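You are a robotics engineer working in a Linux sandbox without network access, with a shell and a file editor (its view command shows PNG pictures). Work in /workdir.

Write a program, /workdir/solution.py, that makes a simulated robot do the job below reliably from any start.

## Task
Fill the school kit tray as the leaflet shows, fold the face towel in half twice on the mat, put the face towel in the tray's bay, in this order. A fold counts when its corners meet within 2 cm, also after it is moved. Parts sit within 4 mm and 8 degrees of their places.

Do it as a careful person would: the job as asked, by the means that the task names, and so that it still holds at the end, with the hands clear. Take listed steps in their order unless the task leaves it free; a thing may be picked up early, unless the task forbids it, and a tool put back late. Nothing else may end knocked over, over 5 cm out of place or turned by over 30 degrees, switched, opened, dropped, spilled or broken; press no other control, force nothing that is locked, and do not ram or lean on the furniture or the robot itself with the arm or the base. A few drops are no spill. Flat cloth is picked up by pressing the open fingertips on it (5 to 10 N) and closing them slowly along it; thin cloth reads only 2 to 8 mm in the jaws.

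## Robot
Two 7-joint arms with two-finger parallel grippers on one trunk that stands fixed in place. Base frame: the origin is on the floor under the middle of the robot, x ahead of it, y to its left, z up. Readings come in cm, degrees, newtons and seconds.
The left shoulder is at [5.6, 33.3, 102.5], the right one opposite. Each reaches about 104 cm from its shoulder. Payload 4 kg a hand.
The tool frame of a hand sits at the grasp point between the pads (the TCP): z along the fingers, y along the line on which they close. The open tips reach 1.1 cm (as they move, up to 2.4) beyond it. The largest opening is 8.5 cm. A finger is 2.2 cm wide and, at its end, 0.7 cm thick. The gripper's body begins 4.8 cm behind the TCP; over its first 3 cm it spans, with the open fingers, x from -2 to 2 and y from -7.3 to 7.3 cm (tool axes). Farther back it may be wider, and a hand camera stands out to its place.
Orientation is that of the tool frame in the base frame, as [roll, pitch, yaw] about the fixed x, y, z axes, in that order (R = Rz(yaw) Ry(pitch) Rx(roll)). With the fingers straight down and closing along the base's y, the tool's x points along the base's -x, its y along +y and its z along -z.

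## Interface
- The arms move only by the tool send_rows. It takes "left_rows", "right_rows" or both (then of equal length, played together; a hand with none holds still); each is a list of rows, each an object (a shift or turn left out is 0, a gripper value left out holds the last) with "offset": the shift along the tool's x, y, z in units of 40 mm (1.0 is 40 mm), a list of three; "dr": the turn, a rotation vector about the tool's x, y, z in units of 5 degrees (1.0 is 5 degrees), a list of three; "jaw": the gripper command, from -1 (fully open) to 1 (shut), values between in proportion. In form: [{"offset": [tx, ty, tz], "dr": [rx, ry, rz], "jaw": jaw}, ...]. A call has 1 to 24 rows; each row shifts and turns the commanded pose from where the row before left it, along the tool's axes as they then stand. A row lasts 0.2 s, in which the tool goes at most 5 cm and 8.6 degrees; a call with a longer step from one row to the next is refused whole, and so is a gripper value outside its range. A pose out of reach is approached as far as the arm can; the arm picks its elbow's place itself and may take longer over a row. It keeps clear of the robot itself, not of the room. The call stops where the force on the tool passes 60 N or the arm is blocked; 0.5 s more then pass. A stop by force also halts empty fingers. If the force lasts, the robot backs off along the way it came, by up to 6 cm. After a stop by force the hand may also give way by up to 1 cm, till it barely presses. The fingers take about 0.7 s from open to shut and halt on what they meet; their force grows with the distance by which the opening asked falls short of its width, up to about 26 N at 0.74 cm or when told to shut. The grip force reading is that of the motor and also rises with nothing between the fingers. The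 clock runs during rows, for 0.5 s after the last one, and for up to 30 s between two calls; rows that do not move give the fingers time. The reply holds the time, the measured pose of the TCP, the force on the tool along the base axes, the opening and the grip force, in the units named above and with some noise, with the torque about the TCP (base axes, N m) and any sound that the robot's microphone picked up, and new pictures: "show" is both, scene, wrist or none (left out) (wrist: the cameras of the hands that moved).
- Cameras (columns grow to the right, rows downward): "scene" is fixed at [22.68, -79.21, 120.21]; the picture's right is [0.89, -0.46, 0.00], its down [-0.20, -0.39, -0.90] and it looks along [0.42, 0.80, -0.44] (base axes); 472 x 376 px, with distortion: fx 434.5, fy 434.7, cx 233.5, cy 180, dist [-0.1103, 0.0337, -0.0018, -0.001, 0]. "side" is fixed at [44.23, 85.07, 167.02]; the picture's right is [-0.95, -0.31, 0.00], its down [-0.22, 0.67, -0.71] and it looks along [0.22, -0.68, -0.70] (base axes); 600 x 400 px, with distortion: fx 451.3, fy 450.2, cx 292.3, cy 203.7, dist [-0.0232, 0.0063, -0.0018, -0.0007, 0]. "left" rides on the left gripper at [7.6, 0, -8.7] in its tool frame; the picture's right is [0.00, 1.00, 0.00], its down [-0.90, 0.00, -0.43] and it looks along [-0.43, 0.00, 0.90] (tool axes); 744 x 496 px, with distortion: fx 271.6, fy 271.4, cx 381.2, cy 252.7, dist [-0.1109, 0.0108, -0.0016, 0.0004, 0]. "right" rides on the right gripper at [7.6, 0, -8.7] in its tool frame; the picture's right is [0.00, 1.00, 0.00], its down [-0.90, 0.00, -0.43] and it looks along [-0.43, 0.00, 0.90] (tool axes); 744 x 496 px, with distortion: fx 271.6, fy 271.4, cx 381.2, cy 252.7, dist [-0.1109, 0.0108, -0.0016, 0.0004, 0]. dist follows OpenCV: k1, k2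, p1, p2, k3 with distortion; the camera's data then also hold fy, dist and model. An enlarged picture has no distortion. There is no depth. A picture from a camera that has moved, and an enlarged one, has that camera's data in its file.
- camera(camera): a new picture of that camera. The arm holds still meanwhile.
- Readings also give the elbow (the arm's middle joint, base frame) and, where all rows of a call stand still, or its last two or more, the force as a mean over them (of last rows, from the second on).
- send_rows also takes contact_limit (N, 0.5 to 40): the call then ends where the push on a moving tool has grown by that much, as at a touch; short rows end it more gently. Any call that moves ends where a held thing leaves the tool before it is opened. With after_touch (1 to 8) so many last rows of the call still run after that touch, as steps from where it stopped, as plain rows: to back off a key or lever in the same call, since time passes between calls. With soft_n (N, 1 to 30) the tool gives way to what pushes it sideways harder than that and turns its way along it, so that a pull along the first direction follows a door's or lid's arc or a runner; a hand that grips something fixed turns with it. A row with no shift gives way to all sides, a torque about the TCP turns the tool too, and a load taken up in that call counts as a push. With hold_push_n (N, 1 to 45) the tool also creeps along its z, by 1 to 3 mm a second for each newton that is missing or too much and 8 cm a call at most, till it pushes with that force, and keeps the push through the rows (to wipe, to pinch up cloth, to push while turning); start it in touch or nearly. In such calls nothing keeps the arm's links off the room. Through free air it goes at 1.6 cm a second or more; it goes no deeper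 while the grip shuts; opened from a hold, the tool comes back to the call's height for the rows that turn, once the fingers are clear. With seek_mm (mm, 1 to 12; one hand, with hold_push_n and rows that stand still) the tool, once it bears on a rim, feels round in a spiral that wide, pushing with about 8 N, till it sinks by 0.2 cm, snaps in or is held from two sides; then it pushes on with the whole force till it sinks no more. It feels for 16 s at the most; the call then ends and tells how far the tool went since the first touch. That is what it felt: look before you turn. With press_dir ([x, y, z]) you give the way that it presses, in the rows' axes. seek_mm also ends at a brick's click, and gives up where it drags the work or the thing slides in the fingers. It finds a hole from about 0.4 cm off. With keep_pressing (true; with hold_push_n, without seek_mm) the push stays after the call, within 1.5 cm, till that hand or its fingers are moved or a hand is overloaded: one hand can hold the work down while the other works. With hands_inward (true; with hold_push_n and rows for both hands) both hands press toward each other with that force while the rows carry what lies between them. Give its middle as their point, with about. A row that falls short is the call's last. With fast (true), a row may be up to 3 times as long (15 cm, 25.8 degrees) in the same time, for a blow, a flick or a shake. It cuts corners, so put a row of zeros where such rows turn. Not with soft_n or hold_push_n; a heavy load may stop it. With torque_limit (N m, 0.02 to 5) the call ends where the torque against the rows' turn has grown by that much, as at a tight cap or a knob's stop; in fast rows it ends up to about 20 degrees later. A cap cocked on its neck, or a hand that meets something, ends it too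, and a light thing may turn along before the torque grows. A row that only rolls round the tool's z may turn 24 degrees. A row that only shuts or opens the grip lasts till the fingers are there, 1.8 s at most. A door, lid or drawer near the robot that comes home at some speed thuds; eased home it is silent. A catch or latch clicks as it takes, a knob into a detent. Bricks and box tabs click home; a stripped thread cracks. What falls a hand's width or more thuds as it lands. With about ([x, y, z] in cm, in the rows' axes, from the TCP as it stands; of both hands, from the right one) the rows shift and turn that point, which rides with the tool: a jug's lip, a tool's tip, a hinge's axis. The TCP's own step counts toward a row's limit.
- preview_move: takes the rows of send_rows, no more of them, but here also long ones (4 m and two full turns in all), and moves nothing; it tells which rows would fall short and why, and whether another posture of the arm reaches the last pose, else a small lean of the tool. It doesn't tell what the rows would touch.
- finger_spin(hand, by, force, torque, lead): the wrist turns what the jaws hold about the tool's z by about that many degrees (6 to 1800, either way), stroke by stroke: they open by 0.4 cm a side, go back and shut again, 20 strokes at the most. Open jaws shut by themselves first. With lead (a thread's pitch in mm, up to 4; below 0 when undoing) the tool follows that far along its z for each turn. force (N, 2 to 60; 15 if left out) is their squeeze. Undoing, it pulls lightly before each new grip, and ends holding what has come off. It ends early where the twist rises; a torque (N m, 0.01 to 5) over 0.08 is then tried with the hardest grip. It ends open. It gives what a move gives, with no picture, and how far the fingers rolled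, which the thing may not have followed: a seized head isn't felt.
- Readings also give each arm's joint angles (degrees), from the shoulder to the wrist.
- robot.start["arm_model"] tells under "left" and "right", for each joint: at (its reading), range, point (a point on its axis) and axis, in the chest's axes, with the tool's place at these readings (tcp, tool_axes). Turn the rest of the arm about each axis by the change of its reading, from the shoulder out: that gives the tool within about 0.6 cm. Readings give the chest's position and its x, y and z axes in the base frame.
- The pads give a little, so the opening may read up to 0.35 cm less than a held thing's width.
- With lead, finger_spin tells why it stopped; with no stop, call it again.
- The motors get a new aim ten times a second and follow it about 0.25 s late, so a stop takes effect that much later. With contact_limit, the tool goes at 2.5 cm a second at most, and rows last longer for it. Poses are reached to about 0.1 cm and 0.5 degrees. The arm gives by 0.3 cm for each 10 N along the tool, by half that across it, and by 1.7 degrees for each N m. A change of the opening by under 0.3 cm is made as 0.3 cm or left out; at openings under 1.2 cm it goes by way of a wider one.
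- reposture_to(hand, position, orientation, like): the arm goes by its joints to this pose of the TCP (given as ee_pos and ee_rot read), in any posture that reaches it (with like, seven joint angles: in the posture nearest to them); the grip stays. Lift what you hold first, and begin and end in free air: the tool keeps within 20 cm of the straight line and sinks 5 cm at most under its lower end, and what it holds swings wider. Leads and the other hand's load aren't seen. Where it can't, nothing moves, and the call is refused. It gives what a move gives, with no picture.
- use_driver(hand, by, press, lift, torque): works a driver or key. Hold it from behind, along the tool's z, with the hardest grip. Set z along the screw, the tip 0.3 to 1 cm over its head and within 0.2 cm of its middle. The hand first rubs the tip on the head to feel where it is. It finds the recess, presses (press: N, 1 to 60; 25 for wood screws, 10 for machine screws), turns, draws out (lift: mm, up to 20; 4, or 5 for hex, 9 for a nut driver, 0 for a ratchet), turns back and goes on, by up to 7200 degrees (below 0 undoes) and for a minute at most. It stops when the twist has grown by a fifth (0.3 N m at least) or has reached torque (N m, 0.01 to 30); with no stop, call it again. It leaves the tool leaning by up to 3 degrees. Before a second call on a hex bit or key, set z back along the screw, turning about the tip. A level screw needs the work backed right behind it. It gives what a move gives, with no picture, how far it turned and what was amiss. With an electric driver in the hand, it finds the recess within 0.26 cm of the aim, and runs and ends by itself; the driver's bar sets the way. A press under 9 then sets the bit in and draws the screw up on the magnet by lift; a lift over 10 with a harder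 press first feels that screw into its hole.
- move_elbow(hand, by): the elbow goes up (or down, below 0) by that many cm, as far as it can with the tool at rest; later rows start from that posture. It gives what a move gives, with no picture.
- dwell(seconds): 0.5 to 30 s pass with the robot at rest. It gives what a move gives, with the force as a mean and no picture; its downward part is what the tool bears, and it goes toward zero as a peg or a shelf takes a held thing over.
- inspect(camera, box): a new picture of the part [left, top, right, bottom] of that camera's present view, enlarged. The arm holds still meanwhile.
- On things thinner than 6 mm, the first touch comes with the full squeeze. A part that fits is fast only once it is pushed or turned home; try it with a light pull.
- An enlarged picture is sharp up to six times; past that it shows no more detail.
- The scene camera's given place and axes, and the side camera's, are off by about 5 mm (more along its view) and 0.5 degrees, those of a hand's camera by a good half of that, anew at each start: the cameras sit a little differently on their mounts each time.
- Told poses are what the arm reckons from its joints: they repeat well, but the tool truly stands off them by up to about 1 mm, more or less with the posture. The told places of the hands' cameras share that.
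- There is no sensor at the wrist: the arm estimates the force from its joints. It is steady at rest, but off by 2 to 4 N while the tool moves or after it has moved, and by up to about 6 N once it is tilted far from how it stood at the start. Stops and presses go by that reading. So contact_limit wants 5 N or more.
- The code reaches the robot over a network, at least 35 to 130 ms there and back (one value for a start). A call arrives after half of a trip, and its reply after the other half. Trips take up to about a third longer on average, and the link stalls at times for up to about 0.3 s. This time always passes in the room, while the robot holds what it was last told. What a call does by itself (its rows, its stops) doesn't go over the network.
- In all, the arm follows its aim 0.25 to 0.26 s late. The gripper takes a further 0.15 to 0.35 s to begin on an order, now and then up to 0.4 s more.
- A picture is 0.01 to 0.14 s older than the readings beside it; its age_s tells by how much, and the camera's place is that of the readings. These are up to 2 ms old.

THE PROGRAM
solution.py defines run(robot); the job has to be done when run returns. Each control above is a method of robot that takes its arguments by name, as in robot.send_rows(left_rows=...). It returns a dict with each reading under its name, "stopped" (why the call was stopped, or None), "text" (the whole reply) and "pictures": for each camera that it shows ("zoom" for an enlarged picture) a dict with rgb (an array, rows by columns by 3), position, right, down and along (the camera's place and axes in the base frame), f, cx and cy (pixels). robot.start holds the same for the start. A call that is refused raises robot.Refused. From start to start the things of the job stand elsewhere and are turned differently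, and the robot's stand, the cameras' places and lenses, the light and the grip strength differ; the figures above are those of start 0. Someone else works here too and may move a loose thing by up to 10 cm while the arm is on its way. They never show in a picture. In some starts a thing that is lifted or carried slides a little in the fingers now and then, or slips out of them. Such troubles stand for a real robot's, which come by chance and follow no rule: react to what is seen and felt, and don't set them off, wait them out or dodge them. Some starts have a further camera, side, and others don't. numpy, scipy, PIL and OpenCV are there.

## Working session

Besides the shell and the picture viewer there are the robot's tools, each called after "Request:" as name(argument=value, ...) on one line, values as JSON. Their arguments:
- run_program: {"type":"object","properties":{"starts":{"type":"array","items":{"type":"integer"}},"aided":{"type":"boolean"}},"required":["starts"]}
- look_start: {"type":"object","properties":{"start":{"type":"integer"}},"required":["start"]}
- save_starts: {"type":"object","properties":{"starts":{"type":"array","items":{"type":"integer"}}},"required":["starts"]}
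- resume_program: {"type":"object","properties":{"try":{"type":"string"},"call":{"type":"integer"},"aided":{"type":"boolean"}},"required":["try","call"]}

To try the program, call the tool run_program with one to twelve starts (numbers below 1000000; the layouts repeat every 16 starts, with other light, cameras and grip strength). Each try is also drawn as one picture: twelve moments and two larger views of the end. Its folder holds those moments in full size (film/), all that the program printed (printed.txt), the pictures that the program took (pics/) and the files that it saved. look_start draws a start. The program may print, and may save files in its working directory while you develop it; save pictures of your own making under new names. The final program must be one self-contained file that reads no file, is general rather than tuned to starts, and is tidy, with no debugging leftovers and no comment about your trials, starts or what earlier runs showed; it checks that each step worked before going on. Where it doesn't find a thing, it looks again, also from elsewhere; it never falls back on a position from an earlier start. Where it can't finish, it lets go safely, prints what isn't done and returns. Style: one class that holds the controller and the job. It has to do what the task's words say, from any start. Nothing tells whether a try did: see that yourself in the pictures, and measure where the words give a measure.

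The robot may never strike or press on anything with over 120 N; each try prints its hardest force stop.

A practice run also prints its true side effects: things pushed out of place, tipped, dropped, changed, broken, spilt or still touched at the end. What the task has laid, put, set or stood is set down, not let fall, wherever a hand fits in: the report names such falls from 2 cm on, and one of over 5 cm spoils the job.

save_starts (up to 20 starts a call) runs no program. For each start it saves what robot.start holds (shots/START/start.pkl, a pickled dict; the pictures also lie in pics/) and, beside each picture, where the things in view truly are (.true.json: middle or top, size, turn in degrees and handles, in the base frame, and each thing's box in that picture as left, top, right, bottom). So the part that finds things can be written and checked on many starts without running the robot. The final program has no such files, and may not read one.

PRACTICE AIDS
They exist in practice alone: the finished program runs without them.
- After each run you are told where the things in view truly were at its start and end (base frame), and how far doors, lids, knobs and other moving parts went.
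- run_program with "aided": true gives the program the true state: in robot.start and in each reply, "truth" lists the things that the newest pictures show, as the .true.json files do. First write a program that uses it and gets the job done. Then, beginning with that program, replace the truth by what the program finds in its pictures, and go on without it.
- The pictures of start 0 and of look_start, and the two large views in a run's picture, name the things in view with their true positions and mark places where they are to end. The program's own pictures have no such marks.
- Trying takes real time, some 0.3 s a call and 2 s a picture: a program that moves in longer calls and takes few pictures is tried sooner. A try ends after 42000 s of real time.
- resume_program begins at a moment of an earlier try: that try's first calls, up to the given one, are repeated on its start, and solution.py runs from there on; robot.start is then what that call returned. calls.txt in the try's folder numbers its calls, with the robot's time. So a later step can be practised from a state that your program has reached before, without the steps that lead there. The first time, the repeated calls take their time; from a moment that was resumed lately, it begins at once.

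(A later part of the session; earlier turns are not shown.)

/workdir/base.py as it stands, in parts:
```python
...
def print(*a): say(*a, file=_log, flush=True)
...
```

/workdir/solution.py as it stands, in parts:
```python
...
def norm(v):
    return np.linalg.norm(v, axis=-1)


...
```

```bash
cd /workdir && cp -r src src_055 && cp solution.py solution_055.py && cat > judge.py <<'E'
import numpy as np,sys
S={'crayon':(8,5.61,78.1),'notebook':(13.5,0,80.7),'eraser':(13.21,7.51,76.2),'tube':(8,-2,78.4),'glue':(8,-7.11,77.6),'high':(13.21,-7.41,77.9)}
def judge(st,bay,yaw,parts,corners):
    a=np.radians(yaw+90); R=np.array([[np.cos(a),-np.sin(a)],[np.sin(a),np.cos(a)]]); o=np.array(bay)+5*R[:,0]
    e=[np.linalg.norm((np.array(p)-o)@R-s[:2]) for p,s in zip(np.reshape(parts,(-1,2)),S.values())]
    C=np.reshape(corners,(-1,2)); c=(C-bay)@R
    print(st,'parts off by',np.round(e,2),'corner spread %.1f'%np.linalg.norm(C[:,None]-C,axis=2).max(),'corners from bay middle %.1f'%abs(c).max())
for l in sys.stdin:
    v=list(map(float,l.split())); judge(int(v[0]),v[1:3],v[3],v[4:16],v[16:24])
E
python judge.py <<'E'
332 65.7 -31.1 -90 78.7 -25.7 84.1 -31.1 83.8 -23.7 78.7 -33.1 78.6 -38.4 83.7 -38.6 58.6 -24.0 58.6 -24.6 59.8 -24.6 58.9 -24.2
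333 65.8 -26.1 -90 78.7 -20.3 84.2 -26.0 83.9 -18.4 78.7 -28.1 78.7 -33.3 83.9 -33.5 58.0 -20.0 58.8 -20.1 59.0 -19.7 58.5 -19.3
334 65.7 -26.1 -90 78.7 -20.4 84.1 -26.0 83.8 -18.6 78.7 -28.2 78.7 -33.3 83.8 -33.5 58.7 -19.7 58.3 -21.0 59.2 -19.9 59.2 -19.8
335 65.7 -31.1 -90 78.6 -25.5 84.1 -31.1 83.8 -23.6 78.6 -33.2 78.6 -38.4 83.8 -38.7 59.4 -25.0 58.7 -25.1 59.6 -24.5 59.7 -24.4
336 65.6 -30.9 -90 78.4 -25.2 84.0 -30.9 83.7 -23.3 78.5 -32.9 78.5 -38.1 83.6 -38.4 59.4 -24.5 58.9 -24.9 60.0 -24.6 59.6 -24.7
337 65.9 -36.0 -90 78.8 -30.3 84.3 -35.9 84.1 -28.4 78.9 -38.0 78.8 -43.2 84.0 -43.5 59.1 -29.5 59.8 -29.8 59.6 -29.5 59.6 -29.1
338 75.6 17.6 -45 80.8 30.8 88.6 30.6 83.0 35.7 86.2 25.4 89.8 21.7 93.7 25.1 66.3 16.7 66.2 17.6 65.9 16.8 65.8 17.8
339 65.7 -36.0 -90 78.6 -30.4 84.1 -36.0 83.8 -28.4 78.6 -38.0 78.6 -43.1 83.8 -43.3 59.1 -29.6 59.1 -30.1 60.1 -29.9 59.5 -29.6
340 65.5 -25.9 -90 78.3 -20.1 83.9 -25.6 83.5 -18.2 78.5 -27.7 78.6 -32.9 83.6 -33.1 59.0 -19.5 58.6 -19.5 59.8 -19.3 59.1 -19.9
341 65.6 -20.8 -90 78.5 -15.1 84.0 -20.7 83.7 -13.1 78.5 -22.8 78.6 -27.8 83.7 -28.1 58.4 -14.2 58.1 -14.7 58.6 -14.4 58.8 -14.2
342 75.1 17.2 -44 80.1 30.5 87.8 30.4 82.3 35.4 85.6 25.1 89.2 21.3 93.0 24.9 66.0 16.0 65.7 17.2 65.5 17.3 65.3 17.3
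343 75.4 17.4 -45 80.4 30.5 88.3 30.4 82.8 35.6 86.0 25.2 89.6 21.5 93.4 25.0 66.5 16.5 66.4 17.5 65.9 17.0 65.8 17.0
E
```

```text
332 parts off by [0.21 0.1  0.16 0.   0.21 0.23] corner spread 1.3 corners from bay middle 7.1
333 parts off by [0.21 0.14 0.22 0.1  0.13 0.11] corner spread 1.0 corners from bay middle 7.8
334 parts off by [0.09 0.14 0.11 0.1  0.09 0.11] corner spread 1.5 corners from bay middle 7.4
335 parts off by [0.1  0.1  0.11 0.14 0.21 0.22] corner spread 1.2 corners from bay middle 7.0
336 parts off by [0.22 0.1  0.14 0.1  0.13 0.23] corner spread 1.1 corners from bay middle 6.7
337 parts off by [0.13 0.14 0.09 0.   0.13 0.14] corner spread 0.8 corners from bay middle 6.9
338 parts off by [0.05 0.12 0.19 0.02 0.07 0.14] corner spread 1.2 corners from bay middle 7.4
339 parts off by [0.1  0.1  0.14 0.1  0.1  0.16] corner spread 1.0 corners from bay middle 6.6
340 parts off by [0.28 0.32 0.28 0.2  0.15 0.24] corner spread 1.2 corners from bay middle 6.9
341 parts off by [0.13 0.14 0.22 0.1  0.11 0.16] corner spread 0.9 corners from bay middle 7.5
342 parts off by [0.05 0.19 0.13 0.07 0.32 0.26] corner spread 1.5 corners from bay middle 7.2
343 parts off by [0.23 0.2  0.17 0.02 0.07 0.12] corner spread 1.0 corners from bay middle 7.1
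```

View /workdir/runs/055_start339/film.png

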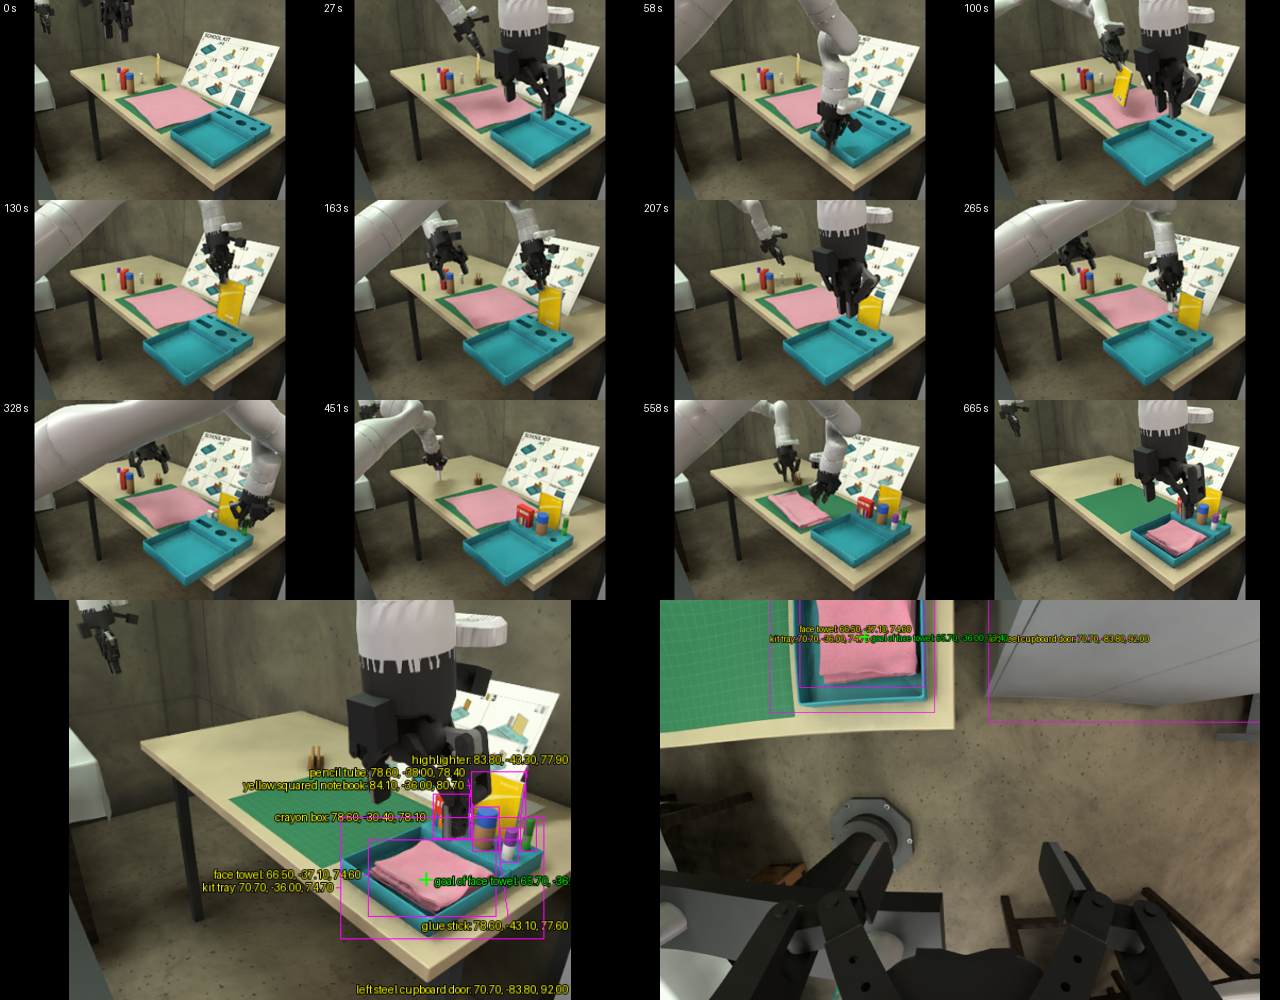

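```bash
cd /workdir && cat src/c_see.py
```

```text
    # ------------------------------------------------------------------ seeing

    def view(self, hand, pose, picture=None):
        """What a hand's camera shows from a pose of that hand."""
        poses = {hand: pose, OTHER[hand]: self.pose(OTHER[hand])}
        hands = [(hand_shape(round(self.width(each), 1)), poses[each], .03) for each in HANDS]
        return View(picture or self.robot.start['pictures'][hand], pose @ self.mount[hand], hands, self.gains[hand])

    def look(self, hand, points=None):
        """A picture from a hand's camera at rest: all of its view, or enlarged round some points."""
        self.call('dwell', seconds=.5)
        pose = self.pose(hand)
        if points is None:
            return self.view(hand, pose, self.call('camera', camera=hand)['pictures'][hand])
        wide = self.view(hand, pose)
        pixels = np.clip(wide.project(points), 0, wide.size)
        least = max(.17, 4.5 / norm(points - wide.pose.p).min())
        half = wide.size / 2 * np.clip(((np.ptp(pixels, axis=0) + 24) / wide.size).max(), least, .9)
        centre = np.clip((pixels.min(0) + pixels.max(0)) / 2, half, wide.size - half)
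        box = np.r_[centre - half, centre + half].astype(int).tolist()
        return self.view(hand, pose, self.call('inspect', camera=hand, box=box)['pictures']['zoom'])

    def balance_white(self, hand, view):
        """Finds a camera's colour cast from the table top beside the mat and the tray."""
        bare = self.bench.apply([(u, v, 0) for u in range(-18, 15) for v in range(-12, 90) if u < -16 or v > 54 or v < -10])
        samples = view.read(view.rgb, view.project(bare[view.shows(bare)])[None])[0] + 1.
        shares = samples / samples.sum(1, keepdims=True)
        table = shares[(norm(shares - TABLE_COLOUR) < .08) & (samples.sum(1) > 280) & (samples.max(1) < 253)]
        if len(table) > 50:
            self.gains[hand] = TABLE_COLOUR / np.median(table, 0)

    def calibrate(self, hand):
        """Finds how a camera sits on its hand, from the open fingers against the towel, and how it shows colours."""
        for u in (-2, 4, -8):
            over = self.bench.apply([u, MAT[1], 24])
            self.travel(hand, self.within_reach(hand, Pose(over, tool(heading(over - SHOULDER[hand]), 33))), width=8.5)
            view = self.look(hand, (self.pose(hand) @ FINGERS_FRAME).apply(OPEN_FINGERS.points))
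            view.hands, fingers = [], self.pose(hand) @ FINGERS_FRAME
            seen, support = fit(OPEN_FINGERS, fingers, view.pose, (.25, .25, .5, .1, .1, .3), [view], [])
            if support > .55:
                self.mount[hand] = FINGERS_FRAME @ seen.inverse() @ view.pose
                return self.balance_white(hand, self.look(hand))
        raise Failed('the %s camera does not see its fingers' % hand)

    def in_sight(self, without):
        """The things that may hide a part, or the tray, as (shape, pose, margin)."""
        things = [(part_shape(part), pose, .03 if part in self.seated else .15)
                  for part, pose in self.places.items() if part is not without]
        things += [(part_shape(part), self.pose(hand) @ grip.tool.inverse(), .3)
                   for hand, (part, grip) in self.held.items() if part is not without]
        things += [(STAND, self.stand, .15)] if self.stand else []
        return things + ([(BLOCK, self.tray, .05), (WALLS, self.tray, .1)] if without else [])

    def fit_tray(self, guess, view, spread=(.4, .4, .15, .2, .2, 1.5)):
        return fit(BLOCK, guess, guess @ BLOCK_TOP, spread, [view], self.in_sight(None))

    def set_tray(self, pose):
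        top = pose @ BLOCK_TOP
        self.tray = place(*top.p[:2], TABLE + TRAY_HEIGHT, heading(top.R[:, 0])) @ BLOCK_TOP.inverse()
        self.places.update({part: self.seat(part) for part in self.seated})

    def locate_tray(self, views):
        """Searches pictures for the tray; tells whether it is in one."""
        points = box_points((-14.8, -9.8, .2), (14.8, 9.8, 3.3), 5.)
        guesses = spot(points, place(z=TABLE), views, [view.match('teal') for view in views], lambda p: p[:, 0] > 20)
        fits = [self.fit_tray(guess @ place(yaw=yaw), view, (.8, .8, .3, .2, .2, 3))
                for _, guess in guesses[:2] for yaw in (0, 180) for view in views if view.shows(guess.p)]
        pose, support = max(fits, key=lambda found: found[1], default=(None, 0))
        if support > .5:
            self.set_tray(pose)
        return support > .5

    def measure_tray(self, hand):
        """Brings the tray's pose up to date from where a hand stands."""
        for _ in range(2):
            pose, support = self.fit_tray(self.tray, self.look(hand, self.tray.apply(BLOCK.points)))
            if support > .55:
                return self.set_tray(pose)
            self.locate_tray([self.look(hand)])
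        raise Failed('the tray is not to be seen')

    def check_tray(self):
        """Takes a hand over the tray to bring its pose up to date; returns that hand."""
        over = self.tray @ Pose(np.array([-6, 0, 22.]), tool(0, 32))
        hand = self.free_hand(over)
        self.travel(hand, self.within_reach(hand, over), width=8.5)
        self.measure_tray(hand)
        return hand

    def ground(self, point):
        """The height on which a thing would lie at a point."""
        u, v, _ = self.tray.local(point)
        if abs(u) < 15 and abs(v) < 10:
            return TABLE + (TRAY_HEIGHT if u > 5 else FLOOR)
        return TABLE + TOWEL_THICKNESS * (np.abs(self.bench.local(point) - MAT)[:2].max() < TOWEL / 2)

    def on_table(self, points):
        u, v, _ = self.bench.local(points).T
        return (u > -27) & (v > -15) & (v < 103) & (u < np.where((v > 1) & (v < 61), 19, 43))

    def fit_part(self, part, guess, views, spread):
        """Fits a part that stands or lies; the notebook stands in its stand."""
        others = self.in_sight(part) + [(STAND, guess, .3)] * int(part is NOTEBOOK and guess.R[2, 2] > .9)
        pose, support = fit(part_shape(part), guess, Pose(middle(part, guess), np.eye(3)), spread, views, others)
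        if part.round and pose.R[2, 2] < .9:
            pose = pose @ place(yaw=wrap(heading(-pose.R[2]), 15))
        return pose, support

    def locate(self, part, views, stances, spread=(.5, .5, .15, .5, .5, 10)):
        """Searches pictures for a part in some stances; returns (how sure, pose)."""
        covered = [self.bench.apply(LEAFLET), self.bench.apply(box_points((-15, -80, -TABLE), CABINET[1], 200.))]
        covered += [pose.apply(part_points(other, 50.) * 1.05) for other, pose in self.places.items() if other is not part]
        matches = [view.match(part.colour, covered if part.colour == 'white' else []) for view in views]

        def tried(guess):
            if guess.R[2, 2] > .9 and guess.R[:, 0] @ self.bench.R[:, 0] < 0:  # what stands faces the robot
                guess = guess @ place(yaw=180)
            pose, support = self.fit_part(part, guess, views, spread)
            body = pose.apply(coloured_points(part, pose.R))[None]
            cover = [view.covers(match, body)[0] for view, match in zip(views, matches)]
            return support * min(1, max(cover) / .7) * np.clip(min(cover) / .25, 0, 1), pose

        found = [(0., None)]
        for stance in stances:
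            points = coloured_points(part, stance.R)
            for _, guess in spot(points, stance.shifted((TABLE + .3) * UP), views, matches, self.on_table):
                centre = guess.apply(points.mean(0))
                if part is not NOTEBOOK or stance.R[2, 2] < .9:
                    guess = guess.shifted((self.ground(centre) - TABLE - .3) * UP)
                found.append(tried(guess))
                if part.round and part.cap < part.size[2] and stance.R[2, 2] < .9:
                    found.append(tried(reversed_ends(part, guess).shifted((part.size[2] - part.cap) * guess.R[:, 2])))
        best = max(found, key=lambda option: option[0])
        return max(best, tried(best[1]), key=lambda option: option[0]) if best[0] else best

    def free_hand(self, pose):
        """The empty hand that is nearest to a pose; the other one makes room for it."""
        hand = min((hand for hand in HANDS if hand not in self.held), key=lambda hand: norm(wrist_offset(hand, pose)))
        self.park(OTHER[hand])
        return hand

    def survey(self, near):
        """Yields pictures of the bench from above, the last three at a time: first near a point, then farther off."""
        spots = [self.bench @ Pose(np.array([u, v, 25.]), tool(0, 32))
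                 for u, v in ((-16, -5), (-5, 8), (-16, 24), (-5, 40), (-16, 56), (-5, 76), (-16, 86), (4, 66))]
        views = []
        for pose in sorted(spots, key=lambda pose: norm((pose.p + 9 * self.bench.R[:, 0] - near)[:2])):
            hand = self.free_hand(pose)
            self.travel(hand, self.within_reach(hand, pose), width=8.5)
            views.append(self.look(hand))
            yield views[-3:]

    def examine(self, part, point):
        """Looks from three sides at a point where a part may be; tells whether it has found its pose."""
        hand = self.free_hand(Pose(point, tool(0)))
        options, views = [], []
        for swing in (0, -35, 35, -70, 70):
            frame = place(*point[:2], CLEAR + 2, heading(point - SHOULDER[hand]) + swing)
            poses = [frame @ Pose(np.array(offset), tool(0, 25)) for offset in ((-3, -8, 0), (-15, 0, 0), (-3, 8, 0))]
            options.append((sum(min(30, strain(hand, pose)) for pose in poses) + abs(swing) / 5, poses))
        for pose in cheapest(options)[1]:
            self.travel(hand, self.within_reach(hand, pose), width=8.5)
            views.append(self.look(hand, point + circle(part.size[2] + 8)))
        seat, support = self.fit_seated(part, views)
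        if support > .5 and seat:
            self.seated.append(part)
            self.set_tray(self.tray)
            return True
        found = [self.locate(part, views, stances(part), (.5, .5, .4, 3, 3, 10))]
        if found[0][0] < .65:
            found.append(self.locate(part, views, stances(part, (-22, 22)), (.7, .7, 1, 9, 9, 10)))
        sure, pose = max(found, key=lambda option: option[0])
        if sure > .4:
            self.places[part] = self.head_first(part, pose, views) if pose.R[2, 2] < .7 else pose
        return sure > .4

    @staticmethod
    def head_first(part, pose, views):
        """Tells the ends of a lying part apart: toward its foot it shows more green."""
        lead = 0.
        for view in views:
            eye = pose.local(view.pose.p) - part.size[2] / 2 * UP
            face = flat(eye) * part.size[0] / 2 if part.round else np.sign(eye[0]) * part.size[0] / 2 * X
            across = np.linspace(-.4, .4, 15)[:, None] * part.size[1] * np.cross(UP, unit(face))
            green = view.read(view.rgb[..., 1], view.project(pose.apply([face + across + share * part.size[2] * UP for share in (.27, .73)])))
            lead += unit(eye) @ unit(face) * (green[0].mean() - green[1].mean())
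        return pose if lead > 0 else reversed_ends(part, pose)

    def fit_seated(self, part, views):
        """Whether a part, looked for in its socket, stands on the socket's floor; and how well the views bear that out."""
        seat = self.seat(part)
        pose, support = fit(part_shape(part), seat, seat @ place(z=2.), (.12, .12, .4, 2, 2, 1), views, self.in_sight(part))
        offset = seat.local(pose.p)
        return norm(offset[:2]) < .5 and abs(offset[2]) < .4, support

    def find_strays(self):
        """Finds the parts that have fallen or been moved."""
        for part, near in list(self.astray.items()):
            tried = [near] if self.places.pop(part, None) else []
            if not (tried and self.examine(part, near)):
                for views in self.survey(near):
                    sure, pose = max((self.locate(part, some, stances(part)) for some in (views[-1:], views[-2:])), key=lambda option: option[0])
                    if sure > .25 and all(norm(middle(part, pose) - point) > 4 for point in tried):
                        tried.append(middle(part, pose))
                        if self.examine(part, tried[-1]):
                            break
                else:
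                    raise Failed('the %s is not to be found' % part.name)
            if part is NOTEBOOK and self.places[part].R[2, 2] > .9 and part not in self.seated:
                self.stand = self.places[part]
            del self.astray[part]

    def find_loose_parts(self):
        """Finds the parts that stand on the bench, the notebook in its stand; what is doubtful gets a closer look later."""
        area = self.bench.apply([0, 65, 0])
        self.astray = dict.fromkeys(sorted(LEAFLET_ORDER, key=lambda part: part is ERASER), area)
        for views in itertools.islice(self.survey(area), 1, 5):
            for part in [part for part in self.astray if part not in self.places]:
                sure, pose = self.locate(part, views, [place()])
                if sure > .35:
                    self.places[part], self.astray[part] = pose, middle(part, pose)
                if sure > .52:
                    del self.astray[part]
            if len(self.places) == len(LEAFLET_ORDER):
                break
        self.stand = self.places.get(NOTEBOOK)

    def watch(self, hand):
        """Takes the idle hand to where its camera sees, from the side, what the other hand holds."""
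        worker = self.pose(OTHER[hand])
        part, grip = self.held[OTHER[hand]]
        where = worker @ grip.tool.inverse()
        arm = joints(OTHER[hand], worker)
        arm[1] = self.state[OTHER[hand] + '_elbow']
        arm, options = polyline(arm, 5.), []
        furniture = np.vstack([points for points, _ in self.obstacles(self.tray, {}, None)[:2]])
        for azimuth, distance, aside, lean in itertools.product(range(-135, 136, 15), (32, 42, 54, 68), (-35, 0, 35), (35, 55)):
            along = rz(azimuth)[:, 0]
            pose = Pose(at(where.p - distance * along, CLEAR + 3), tool(azimuth + aside, lean))
            cost = strain(hand, pose) + 8 * (1 - abs(along @ worker.R[:, 1])) + distance / 10
            if cost < np.inf and self.view(hand, pose).shows(where.apply([[0, 0, -5], [0, 0, 7]])).all():
                own = polyline(joints(hand, pose), 5.)
                cost += above(-norm(own[:, None] - arm).min(), -26, 3) + above(-norm(own[:, None] - furniture).min(), -16, 2)
                options.append((cost + above(-own[6:, 0].min(), -25, 3), pose))
        shape, best = part_shape(part), []
        for cost, pose in sorted(options, key=lambda option: option[0])[:25]:
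            shown = shape.points[shape.edges(where, self.view(hand, pose), self.in_sight(part))]
            best.append((cost + 10 / (1 + (shown[:, 2] < .1).sum() / 3), pose))
        if best:
            self.travel(hand, cheapest(best)[1], width=8.5)

    def measure_held(self, hand, at_tray):
        """Measures how a part sits in the fingers; at the tray, returns the tray's pose as that hand sees it."""
        part, grip = self.held[hand]
        if self.width(hand) < grip.width - .5:
            raise Failed('the %s is no longer in the fingers' % part.name)
        points = (self.pose(hand) @ grip.tool.inverse()).apply(part_points(part, 50.))
        points = np.vstack([points, self.tray.apply(BLOCK.points)]) if at_tray else np.vstack([points - 2 * UP, points])
        own, side = self.look(hand, points), self.look(OTHER[hand], points)
        tray = None
        if at_tray:
            tray, support = self.fit_tray(self.tray, own)
            if support < .45:
                raise Failed('the tray is not where it was')
            self.set_tray(tray)
            seen, support = fit(BLOCK, tray, side.pose, (.1, .1, .1, .25, .25, .25), [side], self.in_sight(None))
            side.pose = tray @ seen.inverse() @ side.pose if support > .35 else side.pose
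        pose = self.pose(hand)
        for doubt in (1, 3):
            where, support = fit(part_shape(part), pose @ grip.tool.inverse(), pose.shifted(pose.R[:, 2]),
                                 (.35 * doubt, .07, .35 * doubt, .5, 4 * doubt, .5), [own, side], self.in_sight(part))
            if support > .4:
                self.held[hand] = part, grip._replace(tool=where.inverse() @ pose)
                return tray
        raise Failed('the %s does not sit in the fingers as it should' % part.name)
```

```bash
cd /workdir && cat src/e_parts.py
```

```text
    # ------------------------------------------------------------------ filling the tray

    def find_bench(self):
        """Finds the tray, whose first place gives the bench its frame, and calibrates the cameras over it."""
        for azimuth in (0, 40, -40):
            self.move({hand: Pose(np.array([46, 28 * SIDE[hand], 107.]), tool(azimuth, 25)) for hand in HANDS}, width=8.5)
            if self.locate_tray([self.look(hand) for hand in HANDS]):
                break
        else:
            raise Failed('the tray is not to be seen')
        self.bench = self.tray
        for hand in ('right', 'left'):
            self.park(OTHER[hand])
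            self.calibrate(hand)
        self.measure_tray('left')
        self.bench = self.tray

    def shift_tray(self, goal):
        """Slides the tray to a pose, holding the front wall of its bay; slowly, so that the parts do not rock."""
        def wall(tray, side):
            return tray @ Pose(np.array([-14.8, 0, 1.4 + tip(0)]), tool(90 * side))

        _, (hand, side) = cheapest((strain(hand, wall(self.tray, side)) + strain(hand, wall(goal, side)), (hand, side))
                                   for hand in HANDS for side in (-1, 1))
        self.park(OTHER[hand])
        for _ in range(4):
            self.travel(hand, wall(self.tray, side).shifted(14 * UP), width=2.6)
            self.measure_tray(hand)
            if norm(self.tray.p - goal.p) < 1.5 and angle_between(self.tray, goal) < 5:
                return
            self.travel(hand, wall(self.tray, side).shifted(3 * UP))
            if not self.move({hand: wall(self.tray, side)}, contact_limit=12):
                continue
            self.grip(hand, 0)
            if self.width(hand) > .1:
                self.follow({hand: self.line(hand, self.pose(hand), wall(goal, side), .24, .5)})
                self.set_tray(goal)
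            self.grip(hand, 2.6)
        raise Failed('the tray does not slide')

    def hover(self, hand, pose):
        """A pose right over another, from which the hand looks without touching anything."""
        tops = [where.apply(part_points(part, 50.))[:, 2].max() for part, where in self.places.items()
                if norm((where.p - pose.p)[:2]) < 20]
        return self.within_reach(hand, self.raised(hand, pose.shifted(2 * UP), max(tops + [TABLE + 8]) + 1.5))

    def check_bench(self, hand):
        """Makes sure that the loose parts in a hand's view are still where they were seen."""
        view = self.look(hand)
        for part, pose in self.places.items():
            shape = part_shape(part)
            if part not in self.seated and len(shape.edges(pose, view, self.in_sight(part))) > len(shape.points) / 5 \
                    and norm((pose.p - self.pose(hand).p)[:2]) < 20 \
                    and self.fit_part(part, pose, [view], (.25, .25, .1, .5, .5, 3))[1] < .25:
                raise Moved(part)

    def take(self, part, leg):
        """Looks at a part from close by, takes it and lifts it off."""
        hand, grip = leg.hand, leg.grip
        likeness = self.places[part].inverse() @ leg.source
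        self.travel(hand, self.hover(hand, self.taking_pose(leg.source, grip)), width=self.opening(grip, True))
        self.check_bench(hand)
        view = self.look(hand, self.places[part].apply(part_points(part, 50.) * [1.6, 1.2, 1]))
        tilt = .3 if self.places[part].R[2, 2] > .99 else 2
        where, support = self.fit_part(part, self.places[part], [view], (.3, .3, .08, tilt, tilt, .1 if part.round and tilt < 1 else 4))
        if support < .45 or angle_between(where, self.places[part]) > 20:
            raise Moved(part)
        self.places[part] = where
        goal, here = self.taking_pose(where @ likeness, grip), self.pose(hand)
        level = self.within_reach(hand, Pose(at(goal.p, here.p[2]), goal.R))
        near = goal.shifted(3.6 * UP)
        self.move({hand: level}, 1.)
        arrived = self.follow({hand: self.line(hand, level, near, 1.)}, contact_limit=20) and self.move({hand: goal}, .5, contact_limit=12)
        if not arrived and norm(self.pose(hand).p - goal.p) > .5:
            self.rise(hand, 4)
            self.shunned.append((hand, goal))
            raise Failed('the hand met something on its way to the ' + part.name)
        self.grip(hand, grip.width - .7)
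        if abs(self.width(hand) - grip.width + .15) > .45:
            self.grip(hand, self.opening(grip, True))
            self.rise(hand, 4)
            raise Failed('the jaws missed the ' + part.name)
        del self.places[part]
        self.held[hand] = part, grip
        self.rise(hand, 4 if part is NOTEBOOK else 1.5, .8)

    def holding(self, hand, where):
        """The pose of a hand that puts the part that it holds at a pose."""
        return where @ self.held[hand][1].tool

    def let_go(self, hand):
        part, grip = self.held.pop(hand)
        self.places[part] = self.pose(hand) @ grip.tool.inverse()
        self.grip(hand, self.opening(grip, False))
        self.rise(hand, 3.6)

    def stand_down(self, hand, where):
        """Sets the held part down on a level surface."""
        self.travel(hand, self.holding(hand, where).shifted(4 * UP))
        self.watch(OTHER[hand])
        self.measure_held(hand, False)
        self.move({hand: self.holding(hand, where).shifted(.8 * UP)}, 1.)
        self.move({hand: self.holding(hand, where)}, .2, contact_limit=8)
        self.let_go(hand)

    def pass_on(self, giver, where, grip):
        """Passes the held notebook to the other hand."""
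        taker = OTHER[giver]
        self.travel(giver, self.holding(giver, where))
        self.watch(taker)
        self.measure_held(giver, False)
        self.move({giver: self.holding(giver, where)}, 1.)
        goal = where @ grip.tool
        back = goal.shifted(-6 * goal.R[:, 2])
        self.travel(taker, back.shifted(-8 * SIDE[giver] * Y), width=3.)
        if not (self.move({taker: back}, 2.) and self.move({taker: goal}, contact_limit=12)):
            self.move({taker: back}, 2.)
            raise Failed('the hands do not meet')
        self.grip(taker, 0)
        if self.width(taker) < .25:
            self.grip(taker, 3.)
            self.move({taker: back}, 2.)
            raise Failed('the jaws missed the notebook')
        self.held[taker] = self.held.pop(giver)[0], grip
        self.grip(giver, 3.)
        here = self.pose(giver)
        clear = here.shifted(-6 * here.R[:, 2])
        self.follow({giver: self.line(giver, here, clear, 1.5) + self.line(giver, clear, clear.shifted(8 * SIDE[giver] * Y))})

    def insert(self, hand, likeness):
        """Lowers the held part into its socket, and sees that it has entered before it goes all the way.

        The notebook goes in corner first, and is drawn to that end of its slot before it is set upright.
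        """
        part, depth = self.held[hand][0], TRAY_HEIGHT - FLOOR
        end = np.sign((likeness @ self.held[hand][1].tool).p[1]) * (part is NOTEBOOK)
        corner = place(0, end * part.size[1] / 2)

        def over(tray, height, aside=(0, 0), slide=0., tilt=0.):
            tilting = corner @ Pose(end * slide * Y, turn(X, -end * tilt)) @ corner.inverse()
            return self.holding(hand, self.seat(part, tray) @ place(*aside, height) @ tilting @ likeness)

        self.travel(hand, over(self.tray, depth + 2.5))
        self.watch(OTHER[hand])
        for aside in [(0, 0)] + sorted(itertools.product((0, -.13, .13, -.25, .25), (0,) if end else (0, -.16, .16)), key=norm):
            tray = self.measure_held(hand, True)
            self.move({hand: over(tray, depth + 1.2, aside, -.5, 5)}, 1.)
            self.move({hand: over(tray, depth + .4, aside, -.5, 5)}, .4)
            entered = self.move({hand: over(tray, depth - (.55 if end else .9), aside, -.5, 5)}, .2, contact_limit=8)
            if entered and end:
                self.follow({hand: [over(tray, depth - down, aside, slide, tilt) for down, slide, tilt in (
                    (.55, -.1, 5), (.55, .3, 5), (.55, .3, 3.5), (.55, .3, 2), (.6, .3, 1), (.7, .2, 0), (.9, 0, 0))]}, contact_limit=10)
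            tray = self.measure_held(hand, True)
            foot = self.seat(part, tray).inverse() @ self.pose(hand) @ self.held[hand][1].tool.inverse()
            if foot.apply(part_points(part, 50.))[:, 2].min() < depth - .5 and foot.p[2] < depth - .35 and foot.R[2, 2] > .997:
                self.move({hand: over(tray, .05)}, .4, contact_limit=10)
                self.let_go(hand)
                return self.check_seat(part, hand)
            self.rise(hand, 2.5)
        raise Failed('the %s does not enter its socket' % part.name)

    def check_seat(self, part, hand):
        """Looks with both hands whether a part stands on the floor of its socket."""
        self.move({hand: self.within_reach(hand, self.pose(hand).shifted(3 * UP))})
        points = np.vstack([self.seat(part).apply(part_points(part, 50.)), self.tray.apply(BLOCK.points)])
        views = [self.look(each, points) for each in (hand, OTHER[hand])]
        for view in views:
            seen, support = self.fit_tray(self.tray, view)
            view.pose = self.tray @ seen.inverse() @ view.pose if support > .4 else view.pose
        seated, support = self.fit_seated(part, views)
        if not seated or support < .4:
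            raise Moved(part)
        self.seated.append(part)
        self.set_tray(self.tray)

    def right_notebook(self):
        """Sets the notebook upright if it has come to lean in its slot."""
        for _ in range(2):
            view = self.look(self.check_tray(), self.seat(NOTEBOOK).apply(part_points(NOTEBOOK, 50.)))
            seat, others = self.seat(NOTEBOOK), self.in_sight(NOTEBOOK)
            pose, support = fit(part_shape(NOTEBOOK), seat, seat @ place(z=1.5), (.05, .15, .05, .2, 3, .2), [view], others)
            if support < .4 or angle_between(pose, seat) < 2:
                return
            holds = list(itertools.product(HANDS, self.grips(NOTEBOOK, False)))
            ends = self.best_ends(NOTEBOOK, holds, seat, self.obstacles(self.tray, self.places, NOTEBOOK), False)
            cost, hold = cheapest((cost, holds[i]) for i, (cost, _) in ends.items())
            if cost > 100:
                return
            hand, grip = hold
            self.park(OTHER[hand])
            self.travel(hand, self.hover(hand, seat @ grip.tool), width=3.3)
            if self.move({hand: seat @ grip.tool}, contact_limit=8):
                self.grip(hand, grip.width - .3)
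                self.grip(hand, 2.)
            self.rise(hand, 4)

    def put_in(self, part):
        _, legs = self.plan(part, self.tray, self.places)
        if legs is None:
            raise Failed('no hand can take the ' + part.name)
        for leg, following in zip(legs, legs[1:] + [None]):
            self.park(OTHER[leg.hand])
            if leg.hand not in self.held:
                self.take(part, leg)
            if following is None:
                self.insert(leg.hand, self.seat(part).inverse() @ leg.target)
            elif part is NOTEBOOK:
                self.pass_on(leg.hand, leg.target, following.grip)
            else:
                self.stand_down(leg.hand, leg.target)

    def empty_hands(self):
        """Sets down in the bay whatever a hand still holds."""
        for hand, (part, grip) in list(self.held.items()):
            with contextlib.suppress(Failed):
                self.park(OTHER[hand])
                pose = self.pose(hand)
                points = (pose @ grip.tool.inverse()).apply(part_points(part, 50.))
                self.travel(hand, pose.shifted(self.tray.apply(BAY + 4.5 * UP) - at(points.mean(0), points[:, 2].min())))
                self.move({hand: self.pose(hand).shifted(-4.3 * UP)}, .3, contact_limit=6)
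            if hand in self.held:
                self.let_go(hand)
                self.astray[part] = middle(part, self.places[part])

    def fill_tray(self):
        self.find_loose_parts()
        self.shift_tray(self.bench @ place(-PULL))
        for part in LEAFLET_ORDER:
            troubles, self.shunned = [], []
            while part not in self.seated:
                try:
                    self.recover(troubles)
                    if part not in self.seated:
                        self.put_in(part)
                except Failed as trouble:
                    troubles.append(trouble)
                    if len(troubles) > 7:
                        raise
        self.right_notebook()
        self.shift_tray(self.bench)

    def recover(self, troubles):
        """Finds anew what failed steps may have moved; after two failures in a row a held part is set down."""
        if troubles and isinstance(troubles[-1], Moved):
            part = troubles[-1].part
            self.astray[part] = middle(part, self.places[part])
        for hand, (part, grip) in list(self.held.items()):
            if self.width(hand) < grip.width - .5 or isinstance(troubles[-1], Slipped):
                self.astray[part] = at(self.pose(hand).p, TABLE)
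                del self.held[hand]
        if len(troubles) % 2 == 0 and NOTEBOOK in self.seated:
            self.empty_hands()
        if troubles:
            self.check_tray()
        self.find_strays()
```

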